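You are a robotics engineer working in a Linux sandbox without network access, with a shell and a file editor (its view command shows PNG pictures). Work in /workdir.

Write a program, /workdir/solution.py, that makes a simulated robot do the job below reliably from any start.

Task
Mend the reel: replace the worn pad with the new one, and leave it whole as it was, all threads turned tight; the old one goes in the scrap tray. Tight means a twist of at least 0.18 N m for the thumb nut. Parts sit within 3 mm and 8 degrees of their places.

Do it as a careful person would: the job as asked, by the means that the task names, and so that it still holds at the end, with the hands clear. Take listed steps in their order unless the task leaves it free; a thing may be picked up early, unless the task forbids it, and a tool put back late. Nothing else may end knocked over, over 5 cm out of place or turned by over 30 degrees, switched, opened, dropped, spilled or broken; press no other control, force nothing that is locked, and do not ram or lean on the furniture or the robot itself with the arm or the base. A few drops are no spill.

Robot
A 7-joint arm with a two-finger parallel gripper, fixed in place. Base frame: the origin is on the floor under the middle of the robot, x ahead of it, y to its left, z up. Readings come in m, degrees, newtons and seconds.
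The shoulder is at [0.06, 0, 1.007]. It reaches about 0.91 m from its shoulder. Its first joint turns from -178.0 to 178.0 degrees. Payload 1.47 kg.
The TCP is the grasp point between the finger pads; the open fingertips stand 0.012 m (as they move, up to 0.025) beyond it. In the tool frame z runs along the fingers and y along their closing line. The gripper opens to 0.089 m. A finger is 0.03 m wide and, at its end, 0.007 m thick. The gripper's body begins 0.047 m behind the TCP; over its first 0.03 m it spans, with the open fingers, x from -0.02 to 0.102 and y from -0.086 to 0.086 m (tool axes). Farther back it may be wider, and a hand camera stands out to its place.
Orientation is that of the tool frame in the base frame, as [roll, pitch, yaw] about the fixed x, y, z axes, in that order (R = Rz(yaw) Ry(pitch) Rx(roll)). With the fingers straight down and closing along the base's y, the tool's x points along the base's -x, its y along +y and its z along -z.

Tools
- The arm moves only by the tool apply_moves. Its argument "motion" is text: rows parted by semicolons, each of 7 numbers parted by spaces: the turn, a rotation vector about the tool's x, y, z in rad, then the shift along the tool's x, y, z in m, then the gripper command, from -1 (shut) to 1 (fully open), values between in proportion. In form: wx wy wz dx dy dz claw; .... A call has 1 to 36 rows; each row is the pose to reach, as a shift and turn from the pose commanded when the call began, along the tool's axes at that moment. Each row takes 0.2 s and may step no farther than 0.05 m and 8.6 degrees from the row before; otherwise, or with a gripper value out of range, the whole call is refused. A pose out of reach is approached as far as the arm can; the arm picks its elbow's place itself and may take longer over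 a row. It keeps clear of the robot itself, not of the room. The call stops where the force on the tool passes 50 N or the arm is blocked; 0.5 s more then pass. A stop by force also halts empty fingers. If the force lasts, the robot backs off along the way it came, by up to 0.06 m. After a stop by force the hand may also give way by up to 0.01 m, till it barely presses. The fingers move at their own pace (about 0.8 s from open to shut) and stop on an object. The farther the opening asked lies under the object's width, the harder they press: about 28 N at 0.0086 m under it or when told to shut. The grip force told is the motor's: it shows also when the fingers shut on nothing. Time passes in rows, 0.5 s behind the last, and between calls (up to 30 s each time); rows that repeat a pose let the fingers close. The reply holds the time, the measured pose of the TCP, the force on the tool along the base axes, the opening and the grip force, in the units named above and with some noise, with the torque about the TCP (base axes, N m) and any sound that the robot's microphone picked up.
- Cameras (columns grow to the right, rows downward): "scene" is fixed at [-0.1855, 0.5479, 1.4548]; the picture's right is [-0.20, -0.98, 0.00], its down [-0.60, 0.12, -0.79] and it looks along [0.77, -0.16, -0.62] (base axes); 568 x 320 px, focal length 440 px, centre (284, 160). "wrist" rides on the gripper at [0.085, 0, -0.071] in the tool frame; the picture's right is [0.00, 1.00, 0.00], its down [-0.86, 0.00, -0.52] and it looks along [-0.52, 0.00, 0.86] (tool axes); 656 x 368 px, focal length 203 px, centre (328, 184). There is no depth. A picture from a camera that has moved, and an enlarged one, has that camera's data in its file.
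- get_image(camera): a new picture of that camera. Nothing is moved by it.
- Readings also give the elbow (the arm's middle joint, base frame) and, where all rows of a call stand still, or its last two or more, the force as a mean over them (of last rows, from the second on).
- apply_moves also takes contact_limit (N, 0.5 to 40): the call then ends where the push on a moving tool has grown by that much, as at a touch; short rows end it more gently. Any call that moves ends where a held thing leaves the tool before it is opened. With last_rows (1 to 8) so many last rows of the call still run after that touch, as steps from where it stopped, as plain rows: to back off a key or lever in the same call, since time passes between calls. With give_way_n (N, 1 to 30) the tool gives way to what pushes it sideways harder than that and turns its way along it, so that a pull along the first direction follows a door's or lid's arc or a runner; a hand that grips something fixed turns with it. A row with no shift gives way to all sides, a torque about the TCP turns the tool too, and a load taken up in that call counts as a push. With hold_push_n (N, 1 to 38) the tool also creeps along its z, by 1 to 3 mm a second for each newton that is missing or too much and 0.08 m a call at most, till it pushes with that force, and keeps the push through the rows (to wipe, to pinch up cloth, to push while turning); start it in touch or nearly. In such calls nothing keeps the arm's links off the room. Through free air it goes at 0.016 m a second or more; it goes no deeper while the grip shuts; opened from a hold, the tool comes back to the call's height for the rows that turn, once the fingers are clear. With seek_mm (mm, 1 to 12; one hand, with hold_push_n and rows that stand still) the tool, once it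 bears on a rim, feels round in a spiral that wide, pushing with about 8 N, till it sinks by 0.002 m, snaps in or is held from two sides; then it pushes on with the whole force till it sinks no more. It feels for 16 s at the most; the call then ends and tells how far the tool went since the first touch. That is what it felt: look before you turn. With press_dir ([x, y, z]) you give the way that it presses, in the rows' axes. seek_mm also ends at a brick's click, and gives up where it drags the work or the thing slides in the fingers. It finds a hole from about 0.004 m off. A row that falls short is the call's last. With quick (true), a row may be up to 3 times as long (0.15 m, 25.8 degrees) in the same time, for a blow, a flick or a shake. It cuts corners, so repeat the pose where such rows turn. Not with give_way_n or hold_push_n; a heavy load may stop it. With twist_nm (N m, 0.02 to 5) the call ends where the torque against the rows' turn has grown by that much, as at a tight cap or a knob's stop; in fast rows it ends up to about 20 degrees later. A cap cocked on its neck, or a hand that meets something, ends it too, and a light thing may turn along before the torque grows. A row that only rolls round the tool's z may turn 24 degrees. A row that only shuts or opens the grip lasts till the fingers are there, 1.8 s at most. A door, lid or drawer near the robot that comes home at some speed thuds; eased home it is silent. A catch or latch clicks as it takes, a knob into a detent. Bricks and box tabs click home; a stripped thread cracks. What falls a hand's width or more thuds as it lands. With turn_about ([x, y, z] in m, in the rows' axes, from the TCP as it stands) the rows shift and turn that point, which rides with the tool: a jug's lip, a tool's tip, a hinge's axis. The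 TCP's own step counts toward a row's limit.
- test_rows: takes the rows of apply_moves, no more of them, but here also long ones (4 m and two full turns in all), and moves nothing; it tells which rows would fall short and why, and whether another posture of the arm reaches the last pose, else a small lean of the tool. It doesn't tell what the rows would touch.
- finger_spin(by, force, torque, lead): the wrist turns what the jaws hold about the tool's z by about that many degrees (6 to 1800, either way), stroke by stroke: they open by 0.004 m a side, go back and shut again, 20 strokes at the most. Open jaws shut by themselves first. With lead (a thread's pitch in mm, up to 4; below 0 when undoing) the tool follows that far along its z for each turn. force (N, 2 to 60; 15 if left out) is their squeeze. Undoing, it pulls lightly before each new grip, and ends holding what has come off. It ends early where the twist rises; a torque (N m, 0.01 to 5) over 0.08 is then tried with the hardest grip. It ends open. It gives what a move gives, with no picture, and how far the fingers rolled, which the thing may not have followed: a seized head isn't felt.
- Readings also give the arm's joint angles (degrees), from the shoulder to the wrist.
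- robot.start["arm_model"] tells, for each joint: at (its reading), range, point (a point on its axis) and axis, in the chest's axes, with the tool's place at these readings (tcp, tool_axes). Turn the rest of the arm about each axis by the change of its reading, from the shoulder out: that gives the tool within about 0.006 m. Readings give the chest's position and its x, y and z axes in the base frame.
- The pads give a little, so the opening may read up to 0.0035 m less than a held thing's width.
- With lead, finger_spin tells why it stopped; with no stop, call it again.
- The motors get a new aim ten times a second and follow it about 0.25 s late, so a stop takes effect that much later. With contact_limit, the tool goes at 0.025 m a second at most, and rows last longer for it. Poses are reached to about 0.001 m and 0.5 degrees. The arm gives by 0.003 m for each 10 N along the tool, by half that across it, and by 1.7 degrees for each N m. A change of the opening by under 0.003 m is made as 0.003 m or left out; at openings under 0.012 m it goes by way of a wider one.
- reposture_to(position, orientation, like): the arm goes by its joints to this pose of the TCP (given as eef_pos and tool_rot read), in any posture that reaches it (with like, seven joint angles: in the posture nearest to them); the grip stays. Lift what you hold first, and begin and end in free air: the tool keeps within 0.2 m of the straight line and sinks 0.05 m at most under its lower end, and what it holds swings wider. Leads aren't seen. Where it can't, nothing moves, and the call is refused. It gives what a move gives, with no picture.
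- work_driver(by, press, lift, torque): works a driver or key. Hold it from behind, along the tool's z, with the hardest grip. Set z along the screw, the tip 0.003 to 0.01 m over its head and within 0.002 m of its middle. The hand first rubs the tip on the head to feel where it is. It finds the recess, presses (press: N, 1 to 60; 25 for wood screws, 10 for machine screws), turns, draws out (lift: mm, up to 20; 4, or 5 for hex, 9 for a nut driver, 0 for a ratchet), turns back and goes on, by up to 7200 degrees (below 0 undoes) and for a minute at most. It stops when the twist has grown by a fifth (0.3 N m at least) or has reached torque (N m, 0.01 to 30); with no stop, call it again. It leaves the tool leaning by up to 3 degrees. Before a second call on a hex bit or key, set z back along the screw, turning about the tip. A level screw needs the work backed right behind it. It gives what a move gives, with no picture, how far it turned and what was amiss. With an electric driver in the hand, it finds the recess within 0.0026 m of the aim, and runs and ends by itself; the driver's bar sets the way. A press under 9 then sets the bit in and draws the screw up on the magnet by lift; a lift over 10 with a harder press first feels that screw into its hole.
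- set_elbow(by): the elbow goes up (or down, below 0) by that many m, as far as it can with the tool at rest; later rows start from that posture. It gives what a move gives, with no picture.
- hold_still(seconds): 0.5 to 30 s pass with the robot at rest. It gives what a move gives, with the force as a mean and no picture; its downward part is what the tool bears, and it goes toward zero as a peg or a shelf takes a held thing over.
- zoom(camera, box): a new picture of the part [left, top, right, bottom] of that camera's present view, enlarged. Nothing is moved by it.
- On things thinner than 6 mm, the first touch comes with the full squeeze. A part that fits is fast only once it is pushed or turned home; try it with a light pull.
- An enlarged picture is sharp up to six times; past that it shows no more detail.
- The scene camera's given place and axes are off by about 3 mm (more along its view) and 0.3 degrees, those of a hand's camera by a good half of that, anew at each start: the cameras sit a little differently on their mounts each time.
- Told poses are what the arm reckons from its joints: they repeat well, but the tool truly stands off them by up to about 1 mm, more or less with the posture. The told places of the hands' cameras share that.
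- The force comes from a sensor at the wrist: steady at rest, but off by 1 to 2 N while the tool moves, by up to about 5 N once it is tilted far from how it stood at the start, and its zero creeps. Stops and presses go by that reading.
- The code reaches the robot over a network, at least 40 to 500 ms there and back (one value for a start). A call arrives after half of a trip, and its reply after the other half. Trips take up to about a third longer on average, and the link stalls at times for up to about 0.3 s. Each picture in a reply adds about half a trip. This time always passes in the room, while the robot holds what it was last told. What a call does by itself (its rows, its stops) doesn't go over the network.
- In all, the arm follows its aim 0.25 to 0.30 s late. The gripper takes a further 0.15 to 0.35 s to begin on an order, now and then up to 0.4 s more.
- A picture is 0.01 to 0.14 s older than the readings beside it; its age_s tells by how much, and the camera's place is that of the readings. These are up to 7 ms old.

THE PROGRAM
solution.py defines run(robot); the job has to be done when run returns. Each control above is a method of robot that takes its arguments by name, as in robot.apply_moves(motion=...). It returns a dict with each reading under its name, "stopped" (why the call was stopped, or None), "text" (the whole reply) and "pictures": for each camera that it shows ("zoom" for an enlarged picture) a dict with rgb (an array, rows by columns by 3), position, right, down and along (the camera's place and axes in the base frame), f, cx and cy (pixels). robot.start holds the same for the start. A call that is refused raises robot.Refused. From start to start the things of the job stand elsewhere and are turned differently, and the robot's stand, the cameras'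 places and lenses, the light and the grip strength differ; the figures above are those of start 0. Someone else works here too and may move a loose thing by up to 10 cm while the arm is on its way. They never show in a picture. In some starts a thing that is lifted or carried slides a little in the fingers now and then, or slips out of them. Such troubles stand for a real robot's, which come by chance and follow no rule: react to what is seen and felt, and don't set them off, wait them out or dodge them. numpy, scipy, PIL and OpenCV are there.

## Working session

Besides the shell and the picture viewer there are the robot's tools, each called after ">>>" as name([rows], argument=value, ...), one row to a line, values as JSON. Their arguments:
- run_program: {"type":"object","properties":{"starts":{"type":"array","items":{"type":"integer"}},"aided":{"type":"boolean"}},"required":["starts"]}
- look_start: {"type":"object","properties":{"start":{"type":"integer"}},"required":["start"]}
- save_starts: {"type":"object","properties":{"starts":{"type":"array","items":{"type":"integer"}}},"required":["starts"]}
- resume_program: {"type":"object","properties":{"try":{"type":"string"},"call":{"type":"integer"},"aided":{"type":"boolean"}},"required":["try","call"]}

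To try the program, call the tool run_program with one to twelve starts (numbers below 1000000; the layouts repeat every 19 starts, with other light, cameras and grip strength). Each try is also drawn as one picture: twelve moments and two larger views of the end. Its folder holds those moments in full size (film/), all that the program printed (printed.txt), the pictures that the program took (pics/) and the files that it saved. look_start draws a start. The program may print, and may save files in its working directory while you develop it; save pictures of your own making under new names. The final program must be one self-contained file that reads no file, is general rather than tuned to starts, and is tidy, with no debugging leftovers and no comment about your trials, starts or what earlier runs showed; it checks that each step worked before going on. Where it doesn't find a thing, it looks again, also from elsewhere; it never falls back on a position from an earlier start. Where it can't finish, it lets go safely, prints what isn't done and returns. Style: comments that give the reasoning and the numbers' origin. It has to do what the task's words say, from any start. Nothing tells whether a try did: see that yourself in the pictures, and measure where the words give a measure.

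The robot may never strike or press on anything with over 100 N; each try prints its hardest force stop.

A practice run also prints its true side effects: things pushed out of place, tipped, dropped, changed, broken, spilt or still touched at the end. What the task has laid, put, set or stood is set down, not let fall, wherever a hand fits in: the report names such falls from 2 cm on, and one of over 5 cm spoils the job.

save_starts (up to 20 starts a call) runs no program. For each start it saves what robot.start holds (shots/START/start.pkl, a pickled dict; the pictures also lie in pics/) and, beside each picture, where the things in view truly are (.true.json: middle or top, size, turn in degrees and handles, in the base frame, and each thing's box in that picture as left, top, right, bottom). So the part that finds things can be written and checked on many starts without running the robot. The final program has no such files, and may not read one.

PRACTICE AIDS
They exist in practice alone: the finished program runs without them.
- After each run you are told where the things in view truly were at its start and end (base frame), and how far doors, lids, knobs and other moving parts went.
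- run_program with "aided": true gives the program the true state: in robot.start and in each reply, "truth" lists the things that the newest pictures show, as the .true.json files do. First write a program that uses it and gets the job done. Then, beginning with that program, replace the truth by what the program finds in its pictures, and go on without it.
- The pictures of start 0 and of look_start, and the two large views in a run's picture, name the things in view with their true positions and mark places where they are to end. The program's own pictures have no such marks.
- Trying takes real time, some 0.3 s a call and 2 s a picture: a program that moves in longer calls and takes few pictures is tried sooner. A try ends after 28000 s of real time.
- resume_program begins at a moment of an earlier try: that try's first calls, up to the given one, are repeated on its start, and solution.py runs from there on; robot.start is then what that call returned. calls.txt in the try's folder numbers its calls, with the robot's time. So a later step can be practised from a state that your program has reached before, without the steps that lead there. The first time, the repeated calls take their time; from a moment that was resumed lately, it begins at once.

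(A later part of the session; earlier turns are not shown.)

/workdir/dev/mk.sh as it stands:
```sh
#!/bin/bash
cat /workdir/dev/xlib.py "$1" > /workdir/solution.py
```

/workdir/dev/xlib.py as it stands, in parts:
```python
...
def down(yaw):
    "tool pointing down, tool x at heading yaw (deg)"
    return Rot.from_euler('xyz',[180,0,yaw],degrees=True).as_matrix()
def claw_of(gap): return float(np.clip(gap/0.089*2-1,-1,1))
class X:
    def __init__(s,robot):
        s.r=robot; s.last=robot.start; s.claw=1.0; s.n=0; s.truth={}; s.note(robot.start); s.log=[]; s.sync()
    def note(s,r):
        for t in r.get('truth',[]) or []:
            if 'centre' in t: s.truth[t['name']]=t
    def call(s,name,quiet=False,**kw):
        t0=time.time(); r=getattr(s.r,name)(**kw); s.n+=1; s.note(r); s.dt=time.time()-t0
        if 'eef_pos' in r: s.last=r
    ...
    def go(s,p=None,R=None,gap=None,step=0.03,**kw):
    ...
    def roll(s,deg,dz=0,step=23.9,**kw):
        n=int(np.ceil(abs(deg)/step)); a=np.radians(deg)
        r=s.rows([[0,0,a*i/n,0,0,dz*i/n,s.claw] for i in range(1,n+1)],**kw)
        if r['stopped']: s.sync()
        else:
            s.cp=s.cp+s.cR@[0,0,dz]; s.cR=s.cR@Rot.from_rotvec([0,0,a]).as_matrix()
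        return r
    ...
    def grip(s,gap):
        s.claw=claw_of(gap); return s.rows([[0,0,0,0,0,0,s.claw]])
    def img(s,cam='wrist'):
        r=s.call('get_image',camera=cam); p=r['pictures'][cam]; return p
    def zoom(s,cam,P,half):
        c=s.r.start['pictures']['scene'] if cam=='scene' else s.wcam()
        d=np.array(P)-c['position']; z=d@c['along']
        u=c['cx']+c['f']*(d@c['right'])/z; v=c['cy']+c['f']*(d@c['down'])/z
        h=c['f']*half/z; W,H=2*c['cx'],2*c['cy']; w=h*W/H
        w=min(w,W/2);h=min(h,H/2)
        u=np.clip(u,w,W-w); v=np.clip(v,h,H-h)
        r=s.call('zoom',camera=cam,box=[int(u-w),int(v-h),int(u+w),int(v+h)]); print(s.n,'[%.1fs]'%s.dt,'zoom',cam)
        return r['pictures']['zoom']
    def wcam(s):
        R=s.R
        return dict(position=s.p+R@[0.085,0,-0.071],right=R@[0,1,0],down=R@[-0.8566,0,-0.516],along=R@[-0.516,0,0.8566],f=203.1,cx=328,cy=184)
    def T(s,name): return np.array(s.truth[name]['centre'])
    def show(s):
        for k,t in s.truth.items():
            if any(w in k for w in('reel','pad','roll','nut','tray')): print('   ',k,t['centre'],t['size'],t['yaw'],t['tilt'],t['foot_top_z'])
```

```bash
cd /workdir; python3 - <<'EOF'
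s=open('dev/xlib.py').read()
s=s.replace("class X:","""def tip(gap): return 0.012-0.04204+np.sqrt(0.055**2-(gap/2-0.0089)**2)
def bearing(p): return np.degrees(np.arctan2(p[1],p[0]-0.06))
def unit(a): return np.array([np.cos(np.radians(a)),np.sin(np.radians(a)),0])
class X:""")
s=s.replace("p=r['pictures'][cam]; return p","p=r['pictures'][cam]; s.keep(tag,cam,p); return p").replace("def img(s,cam='wrist')","def img(s,tag='',cam='wrist')")
s=s.replace("def zoom(s,cam,P,half)","def zoom(s,cam,P,half,tag='')").replace("        return r['pictures']['zoom']","        s.keep(tag,cam,r['pictures']['zoom']); return r['pictures']['zoom']")
s=s.replace("    def wcam(s)","""    def keep(s,tag,cam,p):
        s.log.append(dict(tag=tag,cam=cam,n=s.n,pic=p,p=s.p,R=s.R,gap=s.last['finger_gap'],truth=dict(s.truth)))
    def dump(s): pickle.dump(s.log,open('log.pkl','wb'))
    def head(s): return np.degrees(np.arctan2(s.cR[1,0],s.cR[0,0]))
    def wcam(s)""")
open('dev/xlib.py','w').write(s)
EOF
cat > dev/e5.py <<'EOF'
def run(robot):
    print('wall',time.time())
    x=X(robot)
    try: body(robot,x)
    finally: x.dump(); x.show(); print('wall',time.time())
def body(robot,x):
    x.keep('start','scene',robot.start['pictures']['scene']); x.keep('start','wrist',robot.start['pictures']['wrist'])
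    c=x.T('thumb nut'); b=bearing(c); c0=c*[1,1,0]
    x.go(c0-0.15*unit(b)+[0,0,1.06],down(b+150),step=0.045); x.img('survey')
    x.go(c0-0.15*unit(b)+0.15*unit(b-90)+[0,0,1.06],down(b+150),step=0.045); x.img('survey2')
    x.go(c0+[0,0,0.90],down(b+150),step=0.045); x.img('near')
    x.zoom('wrist',c0+[0,0,0.812],0.05,'cal')
    for i in range(2):
        x.roll(120); x.zoom('wrist',c0+[0,0,0.812],0.05,'cal')
    x.roll(-180)
    p=x.T('new pad'); bp=bearing(p); p0=p*[1,1,0]
    x.go(p0+[0,0,0.90],down(bp+90),step=0.045,gap=0.062); x.img('padfar')
    p=x.T('new pad'); p0=p*[1,1,0]
    x.go(p0+[0,0,0.82],step=0.045); x.zoom('wrist',p,0.035,'pad')
    x.go(p0+[0,0,0.74+tip(0.062)+0.006],step=0.03)
    x.go(p0+[0,0,0.74+tip(0.062)-0.003],step=0.001,contact_limit=3)
    x.go(p0+[0,0,0.74+tip(0.048)+0.0015])
    x.zoom('wrist',p,0.035,'pad_pre')
    x.grip(0.0)
    x.go(x.cp+[0,0,0.05]); x.zoom('wrist',x.p-[0,0,0.017],0.035,'pad_held')
    x.go(x.cp-[0,0,0.045]); x.go(x.cp-[0,0,0.009],step=0.001,contact_limit=3)
    x.grip(0.06); x.go(x.cp+[0,0,0.135],step=0.045,gap=0.04); x.img('padafter'); x.show()
    c=x.T('thumb nut'); c0=c*[1,1,0]
    x.go(c0+[0,0,0.89],down(b+90),step=0.045); x.go(c0+[0,0,0.850]); x.zoom('wrist',c,0.03,'nut_pre')
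    x.grip(0.0); x.zoom('wrist',c,0.03,'nut_held')
    for i in range(7):
        x.roll(3 if i<3 else 6)
        if abs(x.last['ft_torque'][2])>0.5: break
    x.grip(0.04); x.zoom('wrist',c,0.08,'end')
EOF
dev/mk.sh dev/e5.py
```

```text
(no output)
```

>>> run_program(starts=[4,5,6,7,9,10,11,12,13,16,17,18], aided=true)

```text
start 4: the program ran to its end; ended at 41 s after 42 calls; force stops 0; side effects: none; picture: runs/008_start4/film.png
truly, at the start (base frame, m): reel base middle [0.298, 0.462, 0.789], turned -83.0 degrees; new pad middle [0.502, 0.437, 0.744], turned 32.0 degrees; white reel flange middle [0.298, 0.462, 0.79], turned -83.0 degrees; blue reel flange middle [0.298, 0.462, 0.816], turned -83.0 degrees; thumb nut middle [0.298, 0.462, 0.831], turned -83.0 degrees; scrap tray top [0.553, 0.248, 0.744], turned -166.0 degrees
truly, at the end (base frame, m): reel base middle [0.298, 0.462, 0.789], turned -83.0 degrees; new pad middle [0.502, 0.437, 0.744], turned 31.0 degrees; white reel flange middle [0.298, 0.462, 0.79], turned -83.0 degrees; blue reel flange middle [0.298, 0.462, 0.816], turned -83.0 degrees; thumb nut middle [0.298, 0.462, 0.831], turned -83.0 degrees; scrap tray top [0.553, 0.248, 0.744], turned -166.0 degrees; leaflet middle [0.532, 0.717, 0.873], turned -35.0 degrees; scrap tray middle [0.553, 0.248, 0.75], turned -166.0 degrees; thread mast middle [0.155, 0.82, 0.835], turned -135.0 degrees
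 0.015] -83.0 0 [0.824, 0.839]
    scrap tray [0.553, 0.248, 0.75] [0.12, 0.1, 0.02] -166.0 0 [0.74, 0.76]
29 [4.0s] apply_moves {} t 29.7 [0.2979, 0.4612, 0.8904] [179.8, 0.0, 152.6] F [-0.1, -0.1, -0.1] T [-0.01, 0.0, -0.01] gap 0.0396 0.0 j7 -96.4 stop: None []
30 [2.6s] apply_moves {} t 30.7 [0.2985, 0.4623, 0.8504] [180.0, -0.1, 152.6] F [-0.2, -0.1, -0.2] T [0.01, -0.02, 0.0] gap 0.0396 0.2 j7 -98.1 stop: None []
31 [1.5s] zoom wrist
32 [9.9s] apply_moves {} t 32.0 [0.2983, 0.4618, 0.85] [180.0, -0.1, 152.7] F [-1.1, -1.5, -0.3] T [-0.06, 0.0, 0.02] gap 0.0292 28.1 j7 -98.1 stop: None ['mean force: [-0.55, -0.73, -0.09]']
33 [2.0s] zoom wrist
34 [11.7s] apply_moves {} t 32.9 [0.2982, 0.4617, 0.8496] [-179.9, 0.0, 150.4] F [0.4, -2.5, -0.1] T [-0.06, -0.03, 0.35] gap 0.0295 28.0 j7 -96.5 stop: None []
35 [13.4s] apply_moves {} t 33.8 [0.2981, 0.4618, 0.8493] [-179.8, 0.2, 147.4] F [0.3, -2.8, 0.2] T [-0.02, -0.07, 0.33] gap 0.0295 28.0 j7 -93.6 stop: None []
36 [21.8s] apply_moves {} t 35.4 [0.2977, 0.4619, 0.8492] [179.9, -0.1, 144.4] F [-1.8, -0.6, -1.1] T [0.02, -0.06, 0.29] gap 0.0299 28.4 j7 -90.8 stop: None []
37 [12.6s] apply_moves {} t 36.2 [0.299, 0.4609, 0.8492] [-180.0, 0.0, 138.0] F [0.7, -1.6, -2.4] T [-0.02, -0.08, 0.17] gap 0.0295 27.6 j7 -84.8 stop: None []
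38 [12.6s] apply_moves {} t 37.0 [0.298, 0.4622, 0.8494] [-179.9, 0.1, 132.0] F [-0.9, -1.2, -2.2] T [0.0, -0.02, 0.07] gap 0.0295 27.7 j7 -78.8 stop: None []
39 [10.4s] apply_moves {} t 37.8 [0.2983, 0.4613, 0.8493] [-179.9, 0.2, 125.8] F [0.0, -1.9, -2.4] T [0.03, -0.11, -0.01] gap 0.0288 28.4 j7 -72.9 stop: None []
40 [10.6s] apply_moves {} t 38.6 [0.2976, 0.4623, 0.8493] [-179.9, -0.1, 120.1] F [0.1, -1.1, -2.6] T [-0.07, 0.0, 0.23] gap 0.0277 27.7 j7 -67.5 stop: None []
41 [13.5s] apply_moves {} t 40.5 [0.298, 0.4622, 0.8501] [-179.8, -0.1, 119.6] F [-0.3, 0.1, 0.1] T [-0.02, -0.05, 0.0] gap 0.04 0.0 j7 -67.0 stop: None ['mean force: [-0.03, -0.03, -1.4]']
42 [1.2s] zoom wrist
    reel base [0.298, 0.462, 0.789] [0.15, 0.12, 0.098] -83.0 0 [0.74, 0.838]
    new pad [0.502, 0.437, 0.744] [0.048, 0.048, 0.009] 31.0 0 [0.74, 0.749]
    white reel flange [0.298, 0.462, 0.79] [0.084, 0.084, 0.022] -83.0 0 [0.779, 0.801]
    blue reel flange [0.298, 0.462, 0.816] [0.084, 0.084, 0.016] -83.0 0 [0.808, 0.824]
    thumb nut [0.298, 0.462, 0.831] [0.03, 0.03, 0.015] -83.0 0 [0.824, 0.839]
    scrap tray [0.553, 0.248, 0.75] [0.12, 0.1, 0.02] -166.0 0 [0.74, 0.76]
wall 1798453791.0263674

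start 5: the program ran to its end; ended at 37 s after 36 calls; force stops 0; side effects: none; picture: runs/008_start5/film.png
truly, at the start (base frame, m): reel base middle [0.329, 0.589, 0.789], turned -45.0 degrees; new pad middle [0.541, 0.473, 0.744], turned -23.0 degrees; white reel flange middle [0.329, 0.589, 0.79], turned -45.0 degrees; satin ribbon roll middle [0.329, 0.589, 0.795], turned -45.0 degrees; blue reel flange middle [0.329, 0.589, 0.816], turned -45.0 degrees; thumb nut middle [0.329, 0.589, 0.831], turned -45.0 degrees; scrap tray top [0.5, 0.28, 0.744], turned 80.0 degrees; scrap tray middle [0.5, 0.28, 0.75], turned 80.0 degrees
truly, at the end (base frame, m): reel base middle [0.329, 0.589, 0.789], turned -45.0 degrees; new pad middle [0.54, 0.473, 0.744], turned -23.0 degrees; white reel flange middle [0.329, 0.589, 0.79], turned -45.0 degrees; satin ribbon roll middle [0.329, 0.589, 0.795], turned -45.0 degrees; blue reel flange middle [0.329, 0.589, 0.816], turned -45.0 degrees; thumb nut middle [0.329, 0.589, 0.831], turned -45.0 degrees; scrap tray top [0.5, 0.28, 0.744], turned 80.0 degrees; leaflet middle [0.619, 0.705, 0.873], turned -38.0 degrees; green serger cone middle [0.035, 0.771, 0.787], turned -135.0 degrees; scrap tray middle [0.5, 0.28, 0.75], turned 80.0 degrees; yellow serger cone middle [0.021, 0.898, 0.787], turned -135.0 degrees
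 now lies on the row's line, as far along as the tool got []
26 [4.1s] apply_moves {} t 28.7 [0.5405, 0.4733, 0.7644] [-179.9, 0.1, 134.6] F [0.0, -0.5, 0.2] T [0.07, -0.01, 0.0] gap 0.0596 0.1 j7 -95.1 stop: None ['mean force: [-0.06, -0.52, 0.23]']
27 [4.2s] apply_moves {} t 30.0 [0.5397, 0.4729, 0.8976] [-179.9, 0.1, 134.6] F [-0.1, -0.2, -1.0] T [0.03, -0.01, 0.0] gap 0.0396 0.1 j7 -93.4 stop: None []
    reel base [0.329, 0.589, 0.789] [0.15, 0.12, 0.098] -45.0 0 [0.74, 0.838]
    new pad [0.54, 0.473, 0.744] [0.048, 0.048, 0.009] -23.0 0 [0.74, 0.749]
    white reel flange [0.329, 0.589, 0.79] [0.084, 0.084, 0.022] -45.0 0 [0.779, 0.801]
    satin ribbon roll [0.329, 0.589, 0.795] [0.056, 0.056, 0.025] -45.0 0 [0.783, 0.808]
    blue reel flange [0.329, 0.589, 0.816] [0.084, 0.084, 0.016] -45.0 0 [0.808, 0.824]
    thumb nut [0.329, 0.589, 0.831] [0.03, 0.03, 0.015] -45.0 0 [0.824, 0.839]
    scrap tray [0.5, 0.28, 0.75] [0.12, 0.1, 0.02] 80.0 0 [0.74, 0.76]
29 [5.2s] apply_moves {} t 31.9 [0.3297, 0.5882, 0.8897] [-179.9, 0.1, 155.2] F [0.4, -0.3, 0.0] T [0.05, 0.06, -0.01] gap 0.0396 0.1 j7 -91.2 stop: None []
30 [2.6s] apply_moves {} t 33.0 [0.3296, 0.5886, 0.8505] [-180.0, -0.1, 155.2] F [0.1, -0.2, 0.2] T [0.03, 0.01, -0.01] gap 0.0396 0.0 j7 -92.1 stop: None []
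31 [1.0s] zoom wrist
32 [12.7s] apply_moves {} t 34.5 [0.3292, 0.5896, 0.8505] [-180.0, -0.1, 155.3] F [-0.5, -0.2, 0.4] T [0.03, -0.07, 0.05] gap 0.0279 27.8 j7 -92.1 stop: None ['mean force: [-0.35, -0.17, 0.28]']
33 [2.3s] zoom wrist
34 [11.0s] apply_moves {} t 35.5 [0.3289, 0.5897, 0.8505] [180.0, -0.1, 153.2] F [-0.4, 0.0, -0.1] T [0.05, -0.05, 0.55] gap 0.0284 27.2 j7 -90.0 stop: None []
35 [10.9s] apply_moves {} t 36.8 [0.3296, 0.5888, 0.8509] [-179.9, -0.1, 152.4] F [-0.1, -0.3, 0.3] T [0.04, -0.02, -0.01] gap 0.0396 0.1 j7 -89.4 stop: None ['mean force: [-0.32, 0.13, 0.01]']
36 [1.1s] zoom wrist
    reel base [0.329, 0.589, 0.789] [0.15, 0.12, 0.098] -45.0 0 [0.74, 0.838]
    new pad [0.54, 0.473, 0.744] [0.048, 0.048, 0.009] -23.0 0 [0.74, 0.749]
    white reel flange [0.329, 0.589, 0.79] [0.084, 0.084, 0.022] -45.0 0 [0.779, 0.801]
    satin ribbon roll [0.329, 0.589, 0.795] [0.056, 0.056, 0.025] -45.0 0 [0.783, 0.808]
    blue reel flange [0.329, 0.589, 0.816] [0.084, 0.084, 0.016] -45.0 0 [0.808, 0.824]
    thumb nut [0.329, 0.589, 0.831] [0.03, 0.03, 0.015] -45.0 0 [0.824, 0.839]
    scrap tray [0.5, 0.28, 0.75] [0.12, 0.1, 0.02] 80.0 0 [0.74, 0.76]
wall 1798453786.0642462

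start 6: the program ran to its end; ended at 52 s after 42 calls; force stops 0; side effects: none; picture: runs/008_start6/film.png
truly, at the start (base frame, m): reel base middle [0.421, 0.413, 0.789], turned -45.0 degrees; new pad middle [0.551, 0.174, 0.744], turned 72.0 degrees; white reel flange middle [0.421, 0.413, 0.79], turned -45.0 degrees; satin ribbon roll middle [0.421, 0.413, 0.795], turned -45.0 degrees; blue reel flange middle [0.421, 0.413, 0.816], turned -45.0 degrees; thumb nut middle [0.421, 0.413, 0.831], turned -45.0 degrees; scrap tray top [0.608, 0.304, 0.744], turned -44.0 degrees; green serger cone middle [0.071, 0.665, 0.787], turned -135.0 degrees
truly, at the end (base frame, m): reel base middle [0.421, 0.413, 0.789], turned -48.0 degrees; new pad middle [0.551, 0.174, 0.744], turned 72.0 degrees; white reel flange middle [0.421, 0.413, 0.79], turned -48.0 degrees; satin ribbon roll middle [0.421, 0.413, 0.795], turned -48.0 degrees; blue reel flange middle [0.421, 0.413, 0.816], turned -48.0 degrees; thumb nut middle [0.421, 0.413, 0.831], turned -48.0 degrees; scrap tray top [0.608, 0.304, 0.744], turned -44.0 degrees; scrap tray middle [0.608, 0.304, 0.75], turned -44.0 degrees; leaflet middle [0.638, 0.623, 0.873], turned -40.0 degrees; leaf pair middle [0.689, 0.089, 0.744], turned -70.0 degrees; thread mast middle [0.191, 0.785, 0.835], turned -135.0 degrees; pink blossom middle [0.764, 0.156, 0.744], turned -135.0 degrees; flower center middle [0.633, 0.039, 0.748], turned -135.0 degrees
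0 [0.74, 0.76]
29 [5.2s] apply_moves {} t 37.6 [0.4212, 0.4135, 0.8902] [-179.9, 0.2, 138.5] F [0.5, -0.4, 0.0] T [0.03, 0.05, -0.02] gap 0.0396 0.0 j7 -102.7 stop: None []
30 [2.5s] apply_moves {} t 38.8 [0.4205, 0.4134, 0.8497] [-179.9, 0.0, 138.6] F [-0.1, -0.5, 0.4] T [0.05, -0.04, -0.01] gap 0.0396 0.1 j7 -105.1 stop: None []
31 [1.6s] zoom wrist
32 [10.3s] apply_moves {} t 40.7 [0.4205, 0.4137, 0.8498] [-179.9, 0.0, 138.6] F [-0.7, -0.3, 0.0] T [0.04, -0.1, -0.01] gap 0.0297 28.0 j7 -105.1 stop: None ['mean force: [-0.6, -0.08, 0.06]']
33 [4.1s] zoom wrist
34 [23.0s] apply_moves {} t 42.7 [0.4204, 0.4138, 0.8496] [-180.0, 0.0, 136.3] F [0.3, 0.9, -0.3] T [-0.05, -0.06, 0.23] gap 0.0299 28.0 j7 -102.9 stop: None []
35 [20.1s] apply_moves {} t 44.4 [0.4204, 0.414, 0.8495] [180.0, 0.0, 133.4] F [1.4, 2.7, -2.8] T [0.09, -0.09, 0.21] gap 0.0299 27.5 j7 -100.2 stop: None []
36 [12.5s] apply_moves {} t 45.4 [0.4201, 0.4144, 0.8495] [-180.0, -0.1, 130.4] F [0.3, 3.1, -2.5] T [0.07, -0.03, 0.21] gap 0.0297 28.3 j7 -97.4 stop: None []
37 [11.4s] apply_moves {} t 46.4 [0.4209, 0.4135, 0.8495] [179.9, -0.3, 124.0] F [1.2, 2.5, -2.8] T [0.08, -0.17, 0.08] gap 0.0292 28.2 j7 -91.7 stop: None []
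38 [12.2s] apply_moves {} t 47.3 [0.4214, 0.413, 0.8495] [-180.0, -0.1, 117.8] F [2.1, 0.3, -3.4] T [-0.02, -0.09, -0.04] gap 0.0283 27.9 j7 -85.8 stop: None []
39 [13.3s] apply_moves {} t 48.3 [0.421, 0.4135, 0.8497] [-179.9, 0.0, 112.4] F [0.7, 0.4, -3.0] T [0.01, -0.08, 0.36] gap 0.0276 27.6 j7 -81.3 stop: None []
40 [15.5s] apply_moves {} t 49.2 [0.4206, 0.4134, 0.8497] [-179.9, -0.1, 106.5] F [0.9, 1.8, -3.4] T [-0.01, -0.01, 0.44] gap 0.0281 28.3 j7 -75.9 stop: None []
41 [20.8s] apply_moves {} t 51.8 [0.4206, 0.4135, 0.8486] [-179.9, -0.2, 106.1] F [-0.3, -0.4, 0.0] T [0.06, -0.05, -0.02] gap 0.04 0.1 j7 -75.6 stop: None ['mean force: [-0.73, -0.07, -0.51]']
42 [2.3s] zoom wrist
    reel base [0.421, 0.413, 0.789] [0.15, 0.12, 0.098] -48.0 0 [0.74, 0.838]
    new pad [0.551, 0.174, 0.744] [0.048, 0.048, 0.009] 72.0 0 [0.74, 0.749]
    white reel flange [0.421, 0.413, 0.79] [0.084, 0.084, 0.022] -48.0 0 [0.779, 0.801]
    satin ribbon roll [0.421, 0.413, 0.795] [0.056, 0.056, 0.025] -48.0 0 [0.783, 0.808]
    blue reel flange [0.421, 0.413, 0.816] [0.084, 0.084, 0.016] -48.0 0 [0.808, 0.824]
    thumb nut [0.421, 0.413, 0.831] [0.03, 0.03, 0.015] -48.0 0 [0.824, 0.839]
    scrap tray [0.608, 0.304, 0.75] [0.12, 0.1, 0.02] -44.0 0 [0.74, 0.76]
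wall 1798453908.1755211

start 7: the program ran to its end; ended at 53 s after 42 calls; force stops 0; side effects: none; picture: runs/008_start7/film.png
truly, at the start (base frame, m): reel base middle [0.174, 0.567, 0.789], turned -15.0 degrees; new pad middle [0.382, 0.456, 0.744], turned -85.0 degrees; white reel flange middle [0.174, 0.567, 0.79], turned -15.0 degrees; satin ribbon roll middle [0.174, 0.567, 0.795], turned -15.0 degrees; blue reel flange middle [0.174, 0.567, 0.816], turned -15.0 degrees; thumb nut middle [0.174, 0.567, 0.831], turned -15.0 degrees; scrap tray top [0.439, 0.286, 0.744], turned -65.0 degrees; scrap tray middle [0.439, 0.286, 0.75], turned -65.0 degrees; leaf pair middle [0.513, 0.124, 0.744], turned -70.0 degrees; flower center middle [0.456, 0.074, 0.748], turned -135.0 degrees; pink blossom middle [0.587, 0.191, 0.744], turned -135.0 degrees; leaflet middle [0.437, 0.632, 0.873], turned -46.0 degrees
truly, at the end (base frame, m): reel base middle [0.174, 0.567, 0.789], turned -17.0 degrees; new pad middle [0.338, 0.521, 0.744], turned -87.0 degrees; white reel flange middle [0.174, 0.567, 0.79], turned -17.0 degrees; satin ribbon roll middle [0.174, 0.567, 0.795], turned -17.0 degrees; blue reel flange middle [0.174, 0.567, 0.816], turned -17.0 degrees; thumb nut middle [0.174, 0.567, 0.831], turned -17.0 degrees; scrap tray top [0.439, 0.286, 0.744], turned -65.0 degrees; leaflet middle [0.437, 0.632, 0.873], turned -46.0 degrees; thread mast middle [0.014, 0.82, 0.835], turned -135.0 degrees; scrap tray middle [0.439, 0.286, 0.75], turned -65.0 degrees
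86, 0.75] [0.12, 0.1, 0.02] -65.0 0 [0.74, 0.76]
29 [5.7s] apply_moves {} t 38.6 [0.1751, 0.5673, 0.8902] [-179.9, 0.1, 168.3] F [0.8, -0.1, 0.1] T [0.01, 0.12, 0.0] gap 0.0399 0.1 j7 -86.3 stop: None []
30 [3.3s] apply_moves {} t 39.8 [0.1733, 0.5671, 0.8499] [180.0, -0.1, 168.8] F [0.3, -0.4, 0.5] T [0.06, 0.05, 0.01] gap 0.0399 0.1 j7 -86.2 stop: None []
31 [1.7s] zoom wrist
32 [12.1s] apply_moves {} t 42.1 [0.1733, 0.5669, 0.8499] [180.0, -0.1, 168.8] F [0.6, -0.5, 0.5] T [0.02, 0.09, 0.01] gap 0.03 26.5 j7 -86.2 stop: None ['mean force: [0.36, -0.32, 0.54]']
33 [5.3s] zoom wrist
34 [14.8s] apply_moves {} t 43.5 [0.1733, 0.567, 0.8497] [180.0, 0.0, 166.1] F [0.6, 0.4, 0.4] T [0.0, 0.04, 0.25] gap 0.03 26.8 j7 -83.7 stop: None []
35 [27.7s] apply_moves {} t 45.4 [0.1732, 0.5673, 0.8494] [180.0, -0.1, 162.8] F [0.2, 1.4, -1.4] T [0.02, -0.01, 0.2] gap 0.03 27.3 j7 -80.5 stop: None []
36 [14.9s] apply_moves {} t 46.4 [0.1732, 0.5673, 0.8492] [-180.0, -0.1, 160.2] F [0.5, 0.9, -2.4] T [0.05, 0.05, 0.21] gap 0.0297 26.7 j7 -78.1 stop: None []
37 [13.5s] apply_moves {} t 47.4 [0.1739, 0.5672, 0.8491] [180.0, -0.1, 153.6] F [1.3, 0.0, -2.5] T [0.05, 0.03, 0.08] gap 0.029 26.8 j7 -72.0 stop: None []
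38 [15.0s] apply_moves {} t 48.4 [0.1729, 0.5677, 0.8491] [180.0, -0.1, 147.5] F [0.1, 1.3, -2.6] T [0.01, 0.13, -0.02] gap 0.0284 27.0 j7 -66.1 stop: None []
39 [15.8s] apply_moves {} t 49.4 [0.1739, 0.5673, 0.8495] [179.9, -0.2, 142.5] F [-0.2, 0.6, -2.3] T [0.09, -0.04, 0.39] gap 0.0277 26.9 j7 -61.5 stop: None []
40 [19.0s] apply_moves {} t 50.5 [0.1741, 0.5671, 0.8494] [179.9, -0.1, 136.5] F [1.6, 0.1, -2.5] T [-0.05, 0.05, 0.53] gap 0.0284 27.2 j7 -55.7 stop: None []
41 [18.2s] apply_moves {} t 52.9 [0.174, 0.567, 0.8499] [179.9, -0.1, 135.5] F [0.2, -0.2, 0.1] T [0.02, 0.03, 0.0] gap 0.0403 0.0 j7 -54.7 stop: None ['mean force: [0.5, -0.25, -1.34]']
42 [1.9s] zoom wrist
    reel base [0.174, 0.567, 0.789] [0.15, 0.12, 0.098] -17.0 0 [0.74, 0.838]
    new pad [0.338, 0.521, 0.744] [0.048, 0.048, 0.009] -87.0 0 [0.74, 0.749]
    white reel flange [0.174, 0.567, 0.79] [0.084, 0.084, 0.022] -17.0 0 [0.779, 0.801]
    satin ribbon roll [0.174, 0.567, 0.795] [0.056, 0.056, 0.025] -17.0 0 [0.783, 0.808]
    blue reel flange [0.174, 0.567, 0.816] [0.084, 0.084, 0.016] -17.0 0 [0.808, 0.824]
    thumb nut [0.174, 0.567, 0.831] [0.03, 0.03, 0.015] -17.0 0 [0.824, 0.839]
    scrap tray [0.439, 0.286, 0.75] [0.12, 0.1, 0.02] -65.0 0 [0.74, 0.76]
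wall 1798453842.7971737

start 9: the program ran to its end; ended at 42 s after 40 calls; force stops 0; side effects: none; picture: runs/008_start9/film.png
truly, at the start (base frame, m): reel base middle [0.236, 0.422, 0.789], turned -107.0 degrees; new pad middle [0.469, 0.107, 0.744], turned 97.0 degrees; white reel flange middle [0.236, 0.422, 0.79], turned -107.0 degrees; satin ribbon roll middle [0.236, 0.422, 0.795], turned -107.0 degrees; blue reel flange middle [0.236, 0.422, 0.816], turned -107.0 degrees; thumb nut middle [0.236, 0.422, 0.831], turned -107.0 degrees; scrap tray top [0.474, 0.294, 0.744], turned 2.0 degrees; scrap tray middle [0.474, 0.294, 0.75], turned 2.0 degrees; leaf pair middle [0.583, 0.053, 0.744], turned -70.0 degrees; flower center middle [0.527, 0.004, 0.748], turned -135.0 degrees; pink blossom middle [0.658, 0.12, 0.744], turned -135.0 degrees
truly, at the end (base frame, m): reel base middle [0.236, 0.422, 0.789], turned -107.0 degrees; new pad middle [0.468, 0.107, 0.744], turned 97.0 degrees; white reel flange middle [0.236, 0.422, 0.79], turned -107.0 degrees; satin ribbon roll middle [0.236, 0.422, 0.795], turned -107.0 degrees; blue reel flange middle [0.236, 0.422, 0.816], turned -107.0 degrees; thumb nut middle [0.236, 0.422, 0.831], turned -107.0 degrees; scrap tray top [0.474, 0.294, 0.744], turned 2.0 degrees; scrap tray middle [0.474, 0.294, 0.75], turned 2.0 degrees; leaflet middle [0.518, 0.651, 0.873], turned -49.0 degrees; thread mast middle [0.085, 0.75, 0.835], turned -135.0 degrees; mast block middle [0.085, 0.75, 0.76], turned -45.0 degrees
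0.779, 0.801]
    satin ribbon roll [0.236, 0.422, 0.795] [0.056, 0.056, 0.025] -107.0 0 [0.783, 0.808]
    blue reel flange [0.236, 0.422, 0.816] [0.084, 0.084, 0.016] -107.0 0 [0.808, 0.824]
    thumb nut [0.236, 0.422, 0.831] [0.03, 0.03, 0.015] -107.0 0 [0.824, 0.839]
    scrap tray [0.474, 0.294, 0.75] [0.12, 0.1, 0.02] 2.0 0 [0.74, 0.76]
29 [7.9s] apply_moves {} t 33.5 [0.2366, 0.422, 0.8902] [179.8, 0.0, 157.3] F [-0.1, 0.1, 0.0] T [-0.02, -0.02, 0.0] gap 0.0397 0.1 j7 -88.9 stop: None []
30 [4.2s] apply_moves {} t 35.3 [0.2362, 0.4227, 0.8502] [179.9, 0.0, 157.3] F [0.1, 0.0, 0.3] T [-0.01, 0.02, 0.0] gap 0.0397 0.0 j7 -87.0 stop: None []
31 [1.4s] zoom wrist
32 [12.3s] apply_moves {} t 36.8 [0.2358, 0.4217, 0.85] [-179.9, 0.0, 157.3] F [-0.4, -2.4, 1.3] T [-0.08, 0.04, 0.0] gap 0.0296 28.1 j7 -87.0 stop: None ['mean force: [-0.29, -1.44, 0.99]']
33 [1.8s] zoom wrist
34 [13.4s] apply_moves {} t 37.7 [0.2359, 0.4217, 0.8497] [-179.8, 0.1, 154.8] F [-0.3, -3.1, 0.7] T [-0.02, 0.02, 0.09] gap 0.0296 28.2 j7 -84.4 stop: None []
35 [11.9s] apply_moves {} t 38.5 [0.2358, 0.4216, 0.8496] [-180.0, 0.0, 151.7] F [-0.1, -2.2, 0.3] T [0.0, 0.01, 0.1] gap 0.0292 27.8 j7 -81.5 stop: None []
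36 [13.3s] apply_moves {} t 39.3 [0.2358, 0.4216, 0.8495] [-179.8, 0.0, 148.5] F [0.2, -2.6, 0.3] T [-0.05, 0.04, 0.03] gap 0.0288 27.5 j7 -78.3 stop: None []
37 [10.5s] apply_moves {} t 40.1 [0.2355, 0.4219, 0.8495] [-179.7, 0.1, 142.5] F [-1.1, -2.2, 0.2] T [-0.03, -0.01, 0.07] gap 0.0279 27.6 j7 -72.2 stop: None []
38 [10.9s] apply_moves {} t 40.9 [0.2348, 0.4224, 0.8495] [-179.9, -0.1, 137.6] F [-1.5, -0.3, 0.2] T [0.05, -0.01, 0.52] gap 0.0279 27.8 j7 -67.4 stop: None []
39 [12.6s] apply_moves {} t 42.1 [0.2361, 0.4225, 0.8507] [-179.9, -0.1, 136.6] F [0.1, 0.1, 0.3] T [-0.01, 0.02, -0.01] gap 0.0399 0.0 j7 -66.6 stop: None ['mean force: [-0.85, 0.0, -0.86]']
40 [1.1s] zoom wrist
    reel base [0.236, 0.422, 0.789] [0.15, 0.12, 0.098] -107.0 0 [0.74, 0.838]
    new pad [0.468, 0.107, 0.744] [0.048, 0.048, 0.009] 97.0 0 [0.74, 0.749]
    white reel flange [0.236, 0.422, 0.79] [0.084, 0.084, 0.022] -107.0 0 [0.779, 0.801]
    satin ribbon roll [0.236, 0.422, 0.795] [0.056, 0.056, 0.025] -107.0 0 [0.783, 0.808]
    blue reel flange [0.236, 0.422, 0.816] [0.084, 0.084, 0.016] -107.0 0 [0.808, 0.824]
    thumb nut [0.236, 0.422, 0.831] [0.03, 0.03, 0.015] -107.0 0 [0.824, 0.839]
    scrap tray [0.474, 0.294, 0.75] [0.12, 0.1, 0.02] 2.0 0 [0.74, 0.76]
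wall 1798453802.8913445

start 10: the program ran to its end; ended at 51 s after 42 calls; force stops 0; side effects: none; picture: runs/008_start10/film.png
truly, at the start (base frame, m): reel base middle [0.297, 0.518, 0.789], turned -40.0 degrees; new pad middle [0.45, 0.296, 0.744], turned 82.0 degrees; white reel flange middle [0.297, 0.518, 0.79], turned -40.0 degrees; satin ribbon roll middle [0.297, 0.518, 0.795], turned -40.0 degrees; blue reel flange middle [0.297, 0.518, 0.816], turned -40.0 degrees; thumb nut middle [0.297, 0.518, 0.831], turned -40.0 degrees; scrap tray top [0.52, 0.439, 0.744], turned -137.0 degrees; scrap tray middle [0.52, 0.439, 0.75], turned -137.0 degrees; flower center middle [0.597, 0.145, 0.748], turned -135.0 degrees
truly, at the end (base frame, m): reel base middle [0.297, 0.518, 0.789], turned -40.0 degrees; new pad middle [0.449, 0.297, 0.744], turned 82.0 degrees; white reel flange middle [0.297, 0.518, 0.79], turned -40.0 degrees; satin ribbon roll middle [0.297, 0.518, 0.795], turned -40.0 degrees; blue reel flange middle [0.297, 0.518, 0.816], turned -40.0 degrees; thumb nut middle [0.297, 0.518, 0.831], turned -40.0 degrees; scrap tray top [0.52, 0.439, 0.744], turned -137.0 degrees; scrap tray middle [0.52, 0.439, 0.75], turned -137.0 degrees; leaflet middle [0.583, 0.757, 0.873], turned -53.0 degrees; green serger cone middle [0.035, 0.771, 0.787], turned -135.0 degrees
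0.1, 0.02] -137.0 0 [0.74, 0.76]
29 [5.8s] apply_moves {} t 37.2 [0.296, 0.5188, 0.8896] [-179.8, 0.0, 155.4] F [-0.5, -0.4, -0.2] T [0.1, -0.05, 0.0] gap 0.0395 0.0 j7 -90.5 stop: None []
30 [3.2s] apply_moves {} t 38.4 [0.2983, 0.5176, 0.8501] [-179.9, -0.1, 155.3] F [0.0, 0.1, 0.2] T [-0.01, 0.0, 0.01] gap 0.0395 0.0 j7 -90.7 stop: None []
31 [2.1s] zoom wrist
32 [10.5s] apply_moves {} t 40.3 [0.2981, 0.5175, 0.8501] [180.0, -0.1, 155.4] F [-0.1, -0.1, 0.2] T [-0.02, -0.01, 0.06] gap 0.0289 27.9 j7 -90.7 stop: None ['mean force: [-0.05, -0.06, 0.21]']
33 [5.4s] zoom wrist
34 [16.7s] apply_moves {} t 41.7 [0.2979, 0.5175, 0.8499] [-180.0, -0.1, 153.1] F [0.4, 0.0, 0.2] T [0.02, -0.06, 0.4] gap 0.0293 28.0 j7 -88.5 stop: None []
35 [17.9s] apply_moves {} t 42.8 [0.2978, 0.5175, 0.8496] [180.0, 0.0, 150.0] F [0.1, -0.5, 0.1] T [0.03, -0.02, 0.39] gap 0.0293 27.8 j7 -85.6 stop: None []
36 [27.0s] apply_moves {} t 44.5 [0.2978, 0.5177, 0.8494] [180.0, 0.0, 146.9] F [0.5, 1.2, -1.9] T [0.01, 0.0, 0.33] gap 0.0296 27.4 j7 -82.6 stop: None []
37 [15.7s] apply_moves {} t 45.6 [0.297, 0.518, 0.8494] [-179.9, -0.1, 141.1] F [-0.7, 1.7, -2.7] T [0.01, 0.01, 0.27] gap 0.03 27.9 j7 -77.0 stop: None []
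38 [15.1s] apply_moves {} t 46.6 [0.2982, 0.5169, 0.8493] [-179.9, -0.1, 134.8] F [0.0, -1.2, -2.6] T [0.06, -0.02, 0.17] gap 0.0296 27.4 j7 -71.2 stop: None []
39 [14.0s] apply_moves {} t 47.6 [0.2973, 0.5179, 0.8492] [-179.8, -0.1, 128.8] F [-0.7, 1.3, -3.1] T [0.0, 0.04, 0.09] gap 0.0293 27.7 j7 -66.1 stop: None []
40 [15.3s] apply_moves {} t 48.6 [0.298, 0.5166, 0.8496] [179.9, 0.1, 122.3] F [-0.8, -2.1, -2.0] T [0.02, -0.06, -0.05] gap 0.0285 27.7 j7 -59.8 stop: None []
41 [16.9s] apply_moves {} t 50.8 [0.2976, 0.5176, 0.8494] [-180.0, 0.0, 122.2] F [-0.1, -0.2, 0.3] T [0.04, -0.03, 0.01] gap 0.0403 0.2 j7 -59.7 stop: None ['mean force: [-0.02, -0.6, -1.05]']
42 [2.3s] zoom wrist
    reel base [0.297, 0.518, 0.789] [0.15, 0.12, 0.098] -40.0 0 [0.74, 0.838]
    new pad [0.449, 0.297, 0.744] [0.048, 0.048, 0.009] 82.0 0 [0.74, 0.749]
    white reel flange [0.297, 0.518, 0.79] [0.084, 0.084, 0.022] -40.0 0 [0.779, 0.801]
    satin ribbon roll [0.297, 0.518, 0.795] [0.056, 0.056, 0.025] -40.0 0 [0.783, 0.808]
    blue reel flange [0.297, 0.518, 0.816] [0.084, 0.084, 0.016] -40.0 0 [0.808, 0.824]
    thumb nut [0.297, 0.518, 0.831] [0.03, 0.03, 0.015] -40.0 0 [0.824, 0.839]
    scrap tray [0.52, 0.439, 0.75] [0.12, 0.1, 0.02] -137.0 0 [0.74, 0.76]
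wall 1798453845.93747

start 11: the program ran to its end; ended at 55 s after 42 calls; force stops 0; side effects: none; picture: runs/008_start11/film.png
truly, at the start (base frame, m): reel base middle [0.525, 0.5, 0.789], turned -60.0 degrees; new pad middle [0.484, 0.186, 0.744], turned 109.0 degrees; white reel flange middle [0.525, 0.5, 0.79], turned -60.0 degrees; satin ribbon roll middle [0.525, 0.5, 0.795], turned -60.0 degrees; blue reel flange middle [0.525, 0.5, 0.816], turned -60.0 degrees; thumb nut middle [0.525, 0.5, 0.831], turned -60.0 degrees; scrap tray top [0.629, 0.328, 0.744], turned 155.0 degrees; scrap tray middle [0.629, 0.328, 0.75], turned 155.0 degrees
truly, at the end (base frame, m): reel base middle [0.525, 0.5, 0.789], turned -60.0 degrees; new pad middle [0.484, 0.186, 0.744], turned 109.0 degrees; white reel flange middle [0.525, 0.5, 0.79], turned -60.0 degrees; satin ribbon roll middle [0.525, 0.5, 0.795], turned -60.0 degrees; blue reel flange middle [0.525, 0.5, 0.816], turned -60.0 degrees; thumb nut middle [0.525, 0.5, 0.831], turned -60.0 degrees; scrap tray top [0.629, 0.328, 0.744], turned 155.0 degrees; scrap tray middle [0.629, 0.328, 0.75], turned 155.0 degrees; leaflet middle [0.703, 0.654, 0.873], turned -45.0 degrees; mast block middle [0.226, 0.75, 0.76], turned -45.0 degrees; green serger cone middle [0.106, 0.629, 0.787], turned -135.0 degrees
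5] [0.12, 0.1, 0.02] 155.0 0 [0.74, 0.76]
29 [6.4s] apply_moves {} t 40.1 [0.5248, 0.5, 0.89] [-180.0, -0.1, 137.1] F [0.1, 0.0, -0.5] T [0.02, 0.02, 0.0] gap 0.0395 0.0 j7 -92.6 stop: None []
30 [2.8s] apply_moves {} t 41.4 [0.5254, 0.4999, 0.8494] [-180.0, -0.1, 137.1] F [0.1, 0.1, 0.1] T [-0.01, 0.01, 0.0] gap 0.0395 0.1 j7 -92.7 stop: None []
31 [2.3s] zoom wrist
32 [12.7s] apply_moves {} t 43.5 [0.5254, 0.5001, 0.8495] [180.0, -0.1, 137.2] F [0.7, 0.4, 0.0] T [0.02, 0.0, 0.07] gap 0.0283 28.1 j7 -92.8 stop: None ['mean force: [0.36, 0.16, 0.01]']
33 [6.8s] zoom wrist
34 [18.6s] apply_moves {} t 45.2 [0.5253, 0.5001, 0.8493] [-180.0, -0.1, 134.9] F [-0.1, -0.6, 0.1] T [0.03, -0.07, 0.45] gap 0.0289 28.2 j7 -90.6 stop: None []
35 [28.2s] apply_moves {} t 47.1 [0.5251, 0.5002, 0.8491] [-180.0, -0.1, 131.7] F [0.3, 0.4, -1.7] T [0.04, -0.05, 0.41] gap 0.0293 27.8 j7 -87.6 stop: None []
36 [15.4s] apply_moves {} t 48.1 [0.5254, 0.4998, 0.849] [180.0, -0.1, 128.5] F [-0.6, 0.5, -3.1] T [0.04, -0.04, 0.37] gap 0.0296 27.6 j7 -84.6 stop: None []
37 [14.9s] apply_moves {} t 49.2 [0.5259, 0.499, 0.849] [-180.0, 0.0, 122.4] F [-0.1, -2.0, -3.1] T [-0.02, -0.04, 0.27] gap 0.03 28.3 j7 -79.7 stop: None []
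38 [15.9s] apply_moves {} t 50.3 [0.5247, 0.5002, 0.8489] [-179.9, 0.2, 116.1] F [0.1, -0.2, -2.9] T [-0.05, 0.0, 0.18] gap 0.0296 28.0 j7 -73.6 stop: None []
39 [13.2s] apply_moves {} t 51.4 [0.5252, 0.4991, 0.8491] [-179.8, -0.1, 110.2] F [-2.7, -3.4, -1.6] T [-0.09, 0.09, 0.1] gap 0.0293 27.8 j7 -68.2 stop: None []
40 [16.3s] apply_moves {} t 52.5 [0.5247, 0.5001, 0.8492] [-179.6, 0.0, 104.0] F [-2.5, -2.1, -2.3] T [-0.01, 0.04, 0.01] gap 0.0289 28.0 j7 -62.2 stop: None []
41 [15.6s] apply_moves {} t 54.8 [0.5257, 0.5002, 0.849] [179.9, -0.1, 103.9] F [-0.1, 0.1, 0.1] T [-0.02, -0.01, 0.0] gap 0.0395 0.0 j7 -62.2 stop: None ['mean force: [-0.38, -0.28, -1.32]']
42 [1.4s] zoom wrist
    reel base [0.525, 0.5, 0.789] [0.15, 0.12, 0.098] -60.0 0 [0.74, 0.838]
    new pad [0.484, 0.186, 0.744] [0.048, 0.048, 0.009] 109.0 0 [0.74, 0.749]
    white reel flange [0.525, 0.5, 0.79] [0.084, 0.084, 0.022] -60.0 0 [0.779, 0.801]
    satin ribbon roll [0.525, 0.5, 0.795] [0.056, 0.056, 0.025] -60.0 0 [0.783, 0.808]
    blue reel flange [0.525, 0.5, 0.816] [0.084, 0.084, 0.016] -60.0 0 [0.808, 0.824]
    thumb nut [0.525, 0.5, 0.831] [0.03, 0.03, 0.015] -60.0 0 [0.824, 0.839]
    scrap tray [0.629, 0.328, 0.75] [0.12, 0.1, 0.02] 155.0 0 [0.74, 0.76]
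wall 1798453924.1284635

start 12: the program ran to its end; ended at 37 s after 36 calls; force stops 0; side effects: none; picture: runs/008_start12/film.png
truly, at the start (base frame, m): reel base middle [0.344, 0.293, 0.789], turned -109.0 degrees; new pad middle [0.385, 0.135, 0.744], turned -138.0 degrees; white reel flange middle [0.344, 0.293, 0.79], turned -109.0 degrees; satin ribbon roll middle [0.344, 0.293, 0.795], turned -109.0 degrees; blue reel flange middle [0.344, 0.293, 0.816], turned -109.0 degrees; thumb nut middle [0.344, 0.293, 0.831], turned -109.0 degrees; scrap tray top [0.59, 0.234, 0.744], turned -41.0 degrees; green serger cone middle [0.0, 0.594, 0.787], turned -135.0 degrees; thread mast middle [0.12, 0.714, 0.835], turned -135.0 degrees; mast block middle [0.12, 0.714, 0.76], turned -45.0 degrees; yellow serger cone middle [-0.014, 0.721, 0.787], turned -135.0 degrees; cone holder middle [-0.099, 0.651, 0.76], turned -135.0 degrees
truly, at the end (base frame, m): reel base middle [0.344, 0.293, 0.789], turned -109.0 degrees; new pad middle [0.386, 0.135, 0.744], turned -139.0 degrees; white reel flange middle [0.344, 0.293, 0.79], turned -109.0 degrees; satin ribbon roll middle [0.344, 0.293, 0.795], turned -109.0 degrees; blue reel flange middle [0.344, 0.293, 0.816], turned -109.0 degrees; thumb nut middle [0.344, 0.293, 0.831], turned -109.0 degrees; scrap tray top [0.59, 0.234, 0.744], turned -41.0 degrees; scrap tray middle [0.59, 0.234, 0.75], turned -41.0 degrees; leaflet middle [0.614, 0.535, 0.873], turned -49.0 degrees; leaf pair middle [0.619, 0.018, 0.744], turned -70.0 degrees; flower center middle [0.562, -0.032, 0.748], turned -135.0 degrees; pink blossom middle [0.693, 0.085, 0.744], turned -135.0 degrees
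ose now lies on the row's line, as far along as the tool got []
26 [4.2s] apply_moves {} t 27.4 [0.385, 0.1351, 0.764] [-180.0, 0.0, 112.5] F [-0.1, -0.3, -0.2] T [0.05, 0.01, 0.0] gap 0.06 0.1 j7 -98.8 stop: None ['mean force: [0.08, -0.27, -0.17]']
27 [3.5s] apply_moves {} t 28.9 [0.3846, 0.1349, 0.8995] [179.8, 0.1, 112.4] F [0.2, -0.1, -0.2] T [0.02, 0.05, 0.0] gap 0.04 0.0 j7 -72.4 stop: None []
    reel base [0.344, 0.293, 0.789] [0.15, 0.12, 0.098] -109.0 0 [0.74, 0.838]
    new pad [0.386, 0.135, 0.744] [0.048, 0.048, 0.009] -139.0 0 [0.74, 0.749]
    white reel flange [0.344, 0.293, 0.79] [0.084, 0.084, 0.022] -109.0 0 [0.779, 0.801]
    satin ribbon roll [0.344, 0.293, 0.795] [0.056, 0.056, 0.025] -109.0 0 [0.783, 0.808]
    blue reel flange [0.344, 0.293, 0.816] [0.084, 0.084, 0.016] -109.0 0 [0.808, 0.824]
    thumb nut [0.344, 0.293, 0.831] [0.03, 0.03, 0.015] -109.0 0 [0.824, 0.839]
    scrap tray [0.59, 0.234, 0.75] [0.12, 0.1, 0.02] -41.0 0 [0.74, 0.76]
29 [6.1s] apply_moves {} t 31.2 [0.3447, 0.292, 0.8894] [-179.9, -0.1, 135.9] F [0.3, 0.1, 0.0] T [-0.01, 0.05, 0.01] gap 0.04 0.1 j7 -85.6 stop: None []
30 [4.1s] apply_moves {} t 33.0 [0.3435, 0.2941, 0.8502] [179.9, 0.1, 135.9] F [0.2, -0.2, 0.0] T [0.03, 0.04, 0.01] gap 0.04 0.0 j7 -88.7 stop: None []
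31 [1.5s] zoom wrist
32 [12.5s] apply_moves {} t 34.5 [0.3429, 0.2932, 0.8498] [-179.9, 0.1, 136.1] F [-1.5, -2.0, 0.2] T [-0.03, 0.09, 0.08] gap 0.028 28.4 j7 -88.8 stop: None ['mean force: [-0.8, -1.27, 0.25]']
33 [1.9s] zoom wrist
34 [11.5s] apply_moves {} t 35.4 [0.3428, 0.2933, 0.8496] [-179.9, 0.1, 134.0] F [0.1, -0.3, 0.1] T [0.0, -0.02, 0.54] gap 0.0285 27.5 j7 -86.7 stop: None []
35 [12.8s] apply_moves {} t 36.7 [0.3429, 0.2934, 0.8497] [-180.0, 0.1, 133.0] F [0.0, -0.2, 0.0] T [0.04, 0.03, -0.01] gap 0.0395 0.1 j7 -85.7 stop: None ['mean force: [0.23, -0.12, -0.33]']
36 [1.1s] zoom wrist
    reel base [0.344, 0.293, 0.789] [0.15, 0.12, 0.098] -109.0 0 [0.74, 0.838]
    new pad [0.386, 0.135, 0.744] [0.048, 0.048, 0.009] -139.0 0 [0.74, 0.749]
    white reel flange [0.344, 0.293, 0.79] [0.084, 0.084, 0.022] -109.0 0 [0.779, 0.801]
    satin ribbon roll [0.344, 0.293, 0.795] [0.056, 0.056, 0.025] -109.0 0 [0.783, 0.808]
    blue reel flange [0.344, 0.293, 0.816] [0.084, 0.084, 0.016] -109.0 0 [0.808, 0.824]
    thumb nut [0.344, 0.293, 0.831] [0.03, 0.03, 0.015] -109.0 0 [0.824, 0.839]
    scrap tray [0.59, 0.234, 0.75] [0.12, 0.1, 0.02] -41.0 0 [0.74, 0.76]
wall 1798453781.2040267

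start 13: the program ran to its end; ended at 38 s after 36 calls; force stops 0; side effects: none; picture: runs/008_start13/film.png
truly, at the start (base frame, m): reel base middle [0.507, 0.503, 0.789], turned -63.0 degrees; new pad middle [0.669, 0.216, 0.744], turned -130.0 degrees; white reel flange middle [0.507, 0.503, 0.79], turned -63.0 degrees; satin ribbon roll middle [0.507, 0.503, 0.795], turned -63.0 degrees; blue reel flange middle [0.507, 0.503, 0.816], turned -63.0 degrees; thumb nut middle [0.507, 0.503, 0.831], turned -63.0 degrees; scrap tray top [0.666, 0.394, 0.744], turned -50.0 degrees; green serger cone middle [0.141, 0.665, 0.787], turned -135.0 degrees; thread mast middle [0.261, 0.785, 0.835], turned -135.0 degrees
truly, at the end (base frame, m): reel base middle [0.507, 0.503, 0.789], turned -63.0 degrees; new pad middle [0.669, 0.216, 0.744], turned -130.0 degrees; white reel flange middle [0.507, 0.503, 0.79], turned -63.0 degrees; satin ribbon roll middle [0.507, 0.503, 0.795], turned -63.0 degrees; blue reel flange middle [0.507, 0.503, 0.816], turned -63.0 degrees; thumb nut middle [0.507, 0.503, 0.831], turned -63.0 degrees; scrap tray top [0.666, 0.394, 0.744], turned -50.0 degrees; scrap tray middle [0.666, 0.394, 0.75], turned -50.0 degrees; leaflet middle [0.616, 0.724, 0.873], turned -53.0 degrees; thread mast middle [0.261, 0.785, 0.835], turned -135.0 degrees; mast block middle [0.261, 0.785, 0.76], turned -45.0 degrees; green serger cone middle [0.141, 0.665, 0.787], turned -135.0 degrees
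the commanded pose now lies on the row's line, as far along as the tool got []
26 [3.8s] apply_moves {} t 29.1 [0.6689, 0.216, 0.7638] [179.9, 0.1, 109.4] F [-0.1, -0.2, 0.0] T [0.01, 0.0, 0.0] gap 0.06 0.0 j7 -99.7 stop: None ['mean force: [-0.09, -0.21, 0.13]']
27 [3.8s] apply_moves {} t 30.5 [0.6684, 0.216, 0.8988] [179.9, 0.1, 109.4] F [-0.2, -0.3, -0.1] T [0.03, -0.03, 0.0] gap 0.04 0.1 j7 -96.9 stop: None []
    reel base [0.507, 0.503, 0.789] [0.15, 0.12, 0.098] -63.0 0 [0.74, 0.838]
    new pad [0.669, 0.216, 0.744] [0.048, 0.048, 0.009] -130.0 0 [0.74, 0.749]
    white reel flange [0.507, 0.503, 0.79] [0.084, 0.084, 0.022] -63.0 0 [0.779, 0.801]
    satin ribbon roll [0.507, 0.503, 0.795] [0.056, 0.056, 0.025] -63.0 0 [0.783, 0.808]
    blue reel flange [0.507, 0.503, 0.816] [0.084, 0.084, 0.016] -63.0 0 [0.808, 0.824]
    thumb nut [0.507, 0.503, 0.831] [0.03, 0.03, 0.015] -63.0 0 [0.824, 0.839]
    scrap tray [0.666, 0.394, 0.75] [0.12, 0.1, 0.02] -50.0 0 [0.74, 0.76]
29 [5.5s] apply_moves {} t 32.9 [0.5078, 0.5031, 0.8894] [180.0, 0.4, 138.4] F [0.5, -0.8, 0.0] T [0.09, 0.06, 0.0] gap 0.04 0.0 j7 -93.7 stop: None []
30 [2.7s] apply_moves {} t 33.9 [0.507, 0.5035, 0.8494] [180.0, 0.2, 138.4] F [-0.4, -0.1, -0.2] T [0.01, -0.05, 0.01] gap 0.04 0.1 j7 -93.8 stop: None []
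31 [1.2s] zoom wrist
32 [12.5s] apply_moves {} t 35.5 [0.507, 0.5037, 0.8499] [179.9, 0.2, 138.5] F [0.0, 0.1, 0.1] T [0.02, -0.04, 0.02] gap 0.0275 27.6 j7 -93.9 stop: None ['mean force: [-0.13, 0.07, -0.04]']
33 [3.4s] zoom wrist
34 [13.4s] apply_moves {} t 36.5 [0.5068, 0.5039, 0.8498] [179.9, 0.3, 136.3] F [-0.2, 0.1, 0.0] T [0.01, -0.06, 0.56] gap 0.0281 27.8 j7 -91.7 stop: None []
35 [12.6s] apply_moves {} t 37.8 [0.5068, 0.5039, 0.8499] [179.9, 0.3, 135.3] F [-0.1, -0.1, -0.1] T [0.01, -0.01, 0.0] gap 0.04 0.0 j7 -90.8 stop: None ['mean force: [-0.24, -0.1, -0.14]']
36 [1.3s] zoom wrist
    reel base [0.507, 0.503, 0.789] [0.15, 0.12, 0.098] -63.0 0 [0.74, 0.838]
    new pad [0.669, 0.216, 0.744] [0.048, 0.048, 0.009] -130.0 0 [0.74, 0.749]
    white reel flange [0.507, 0.503, 0.79] [0.084, 0.084, 0.022] -63.0 0 [0.779, 0.801]
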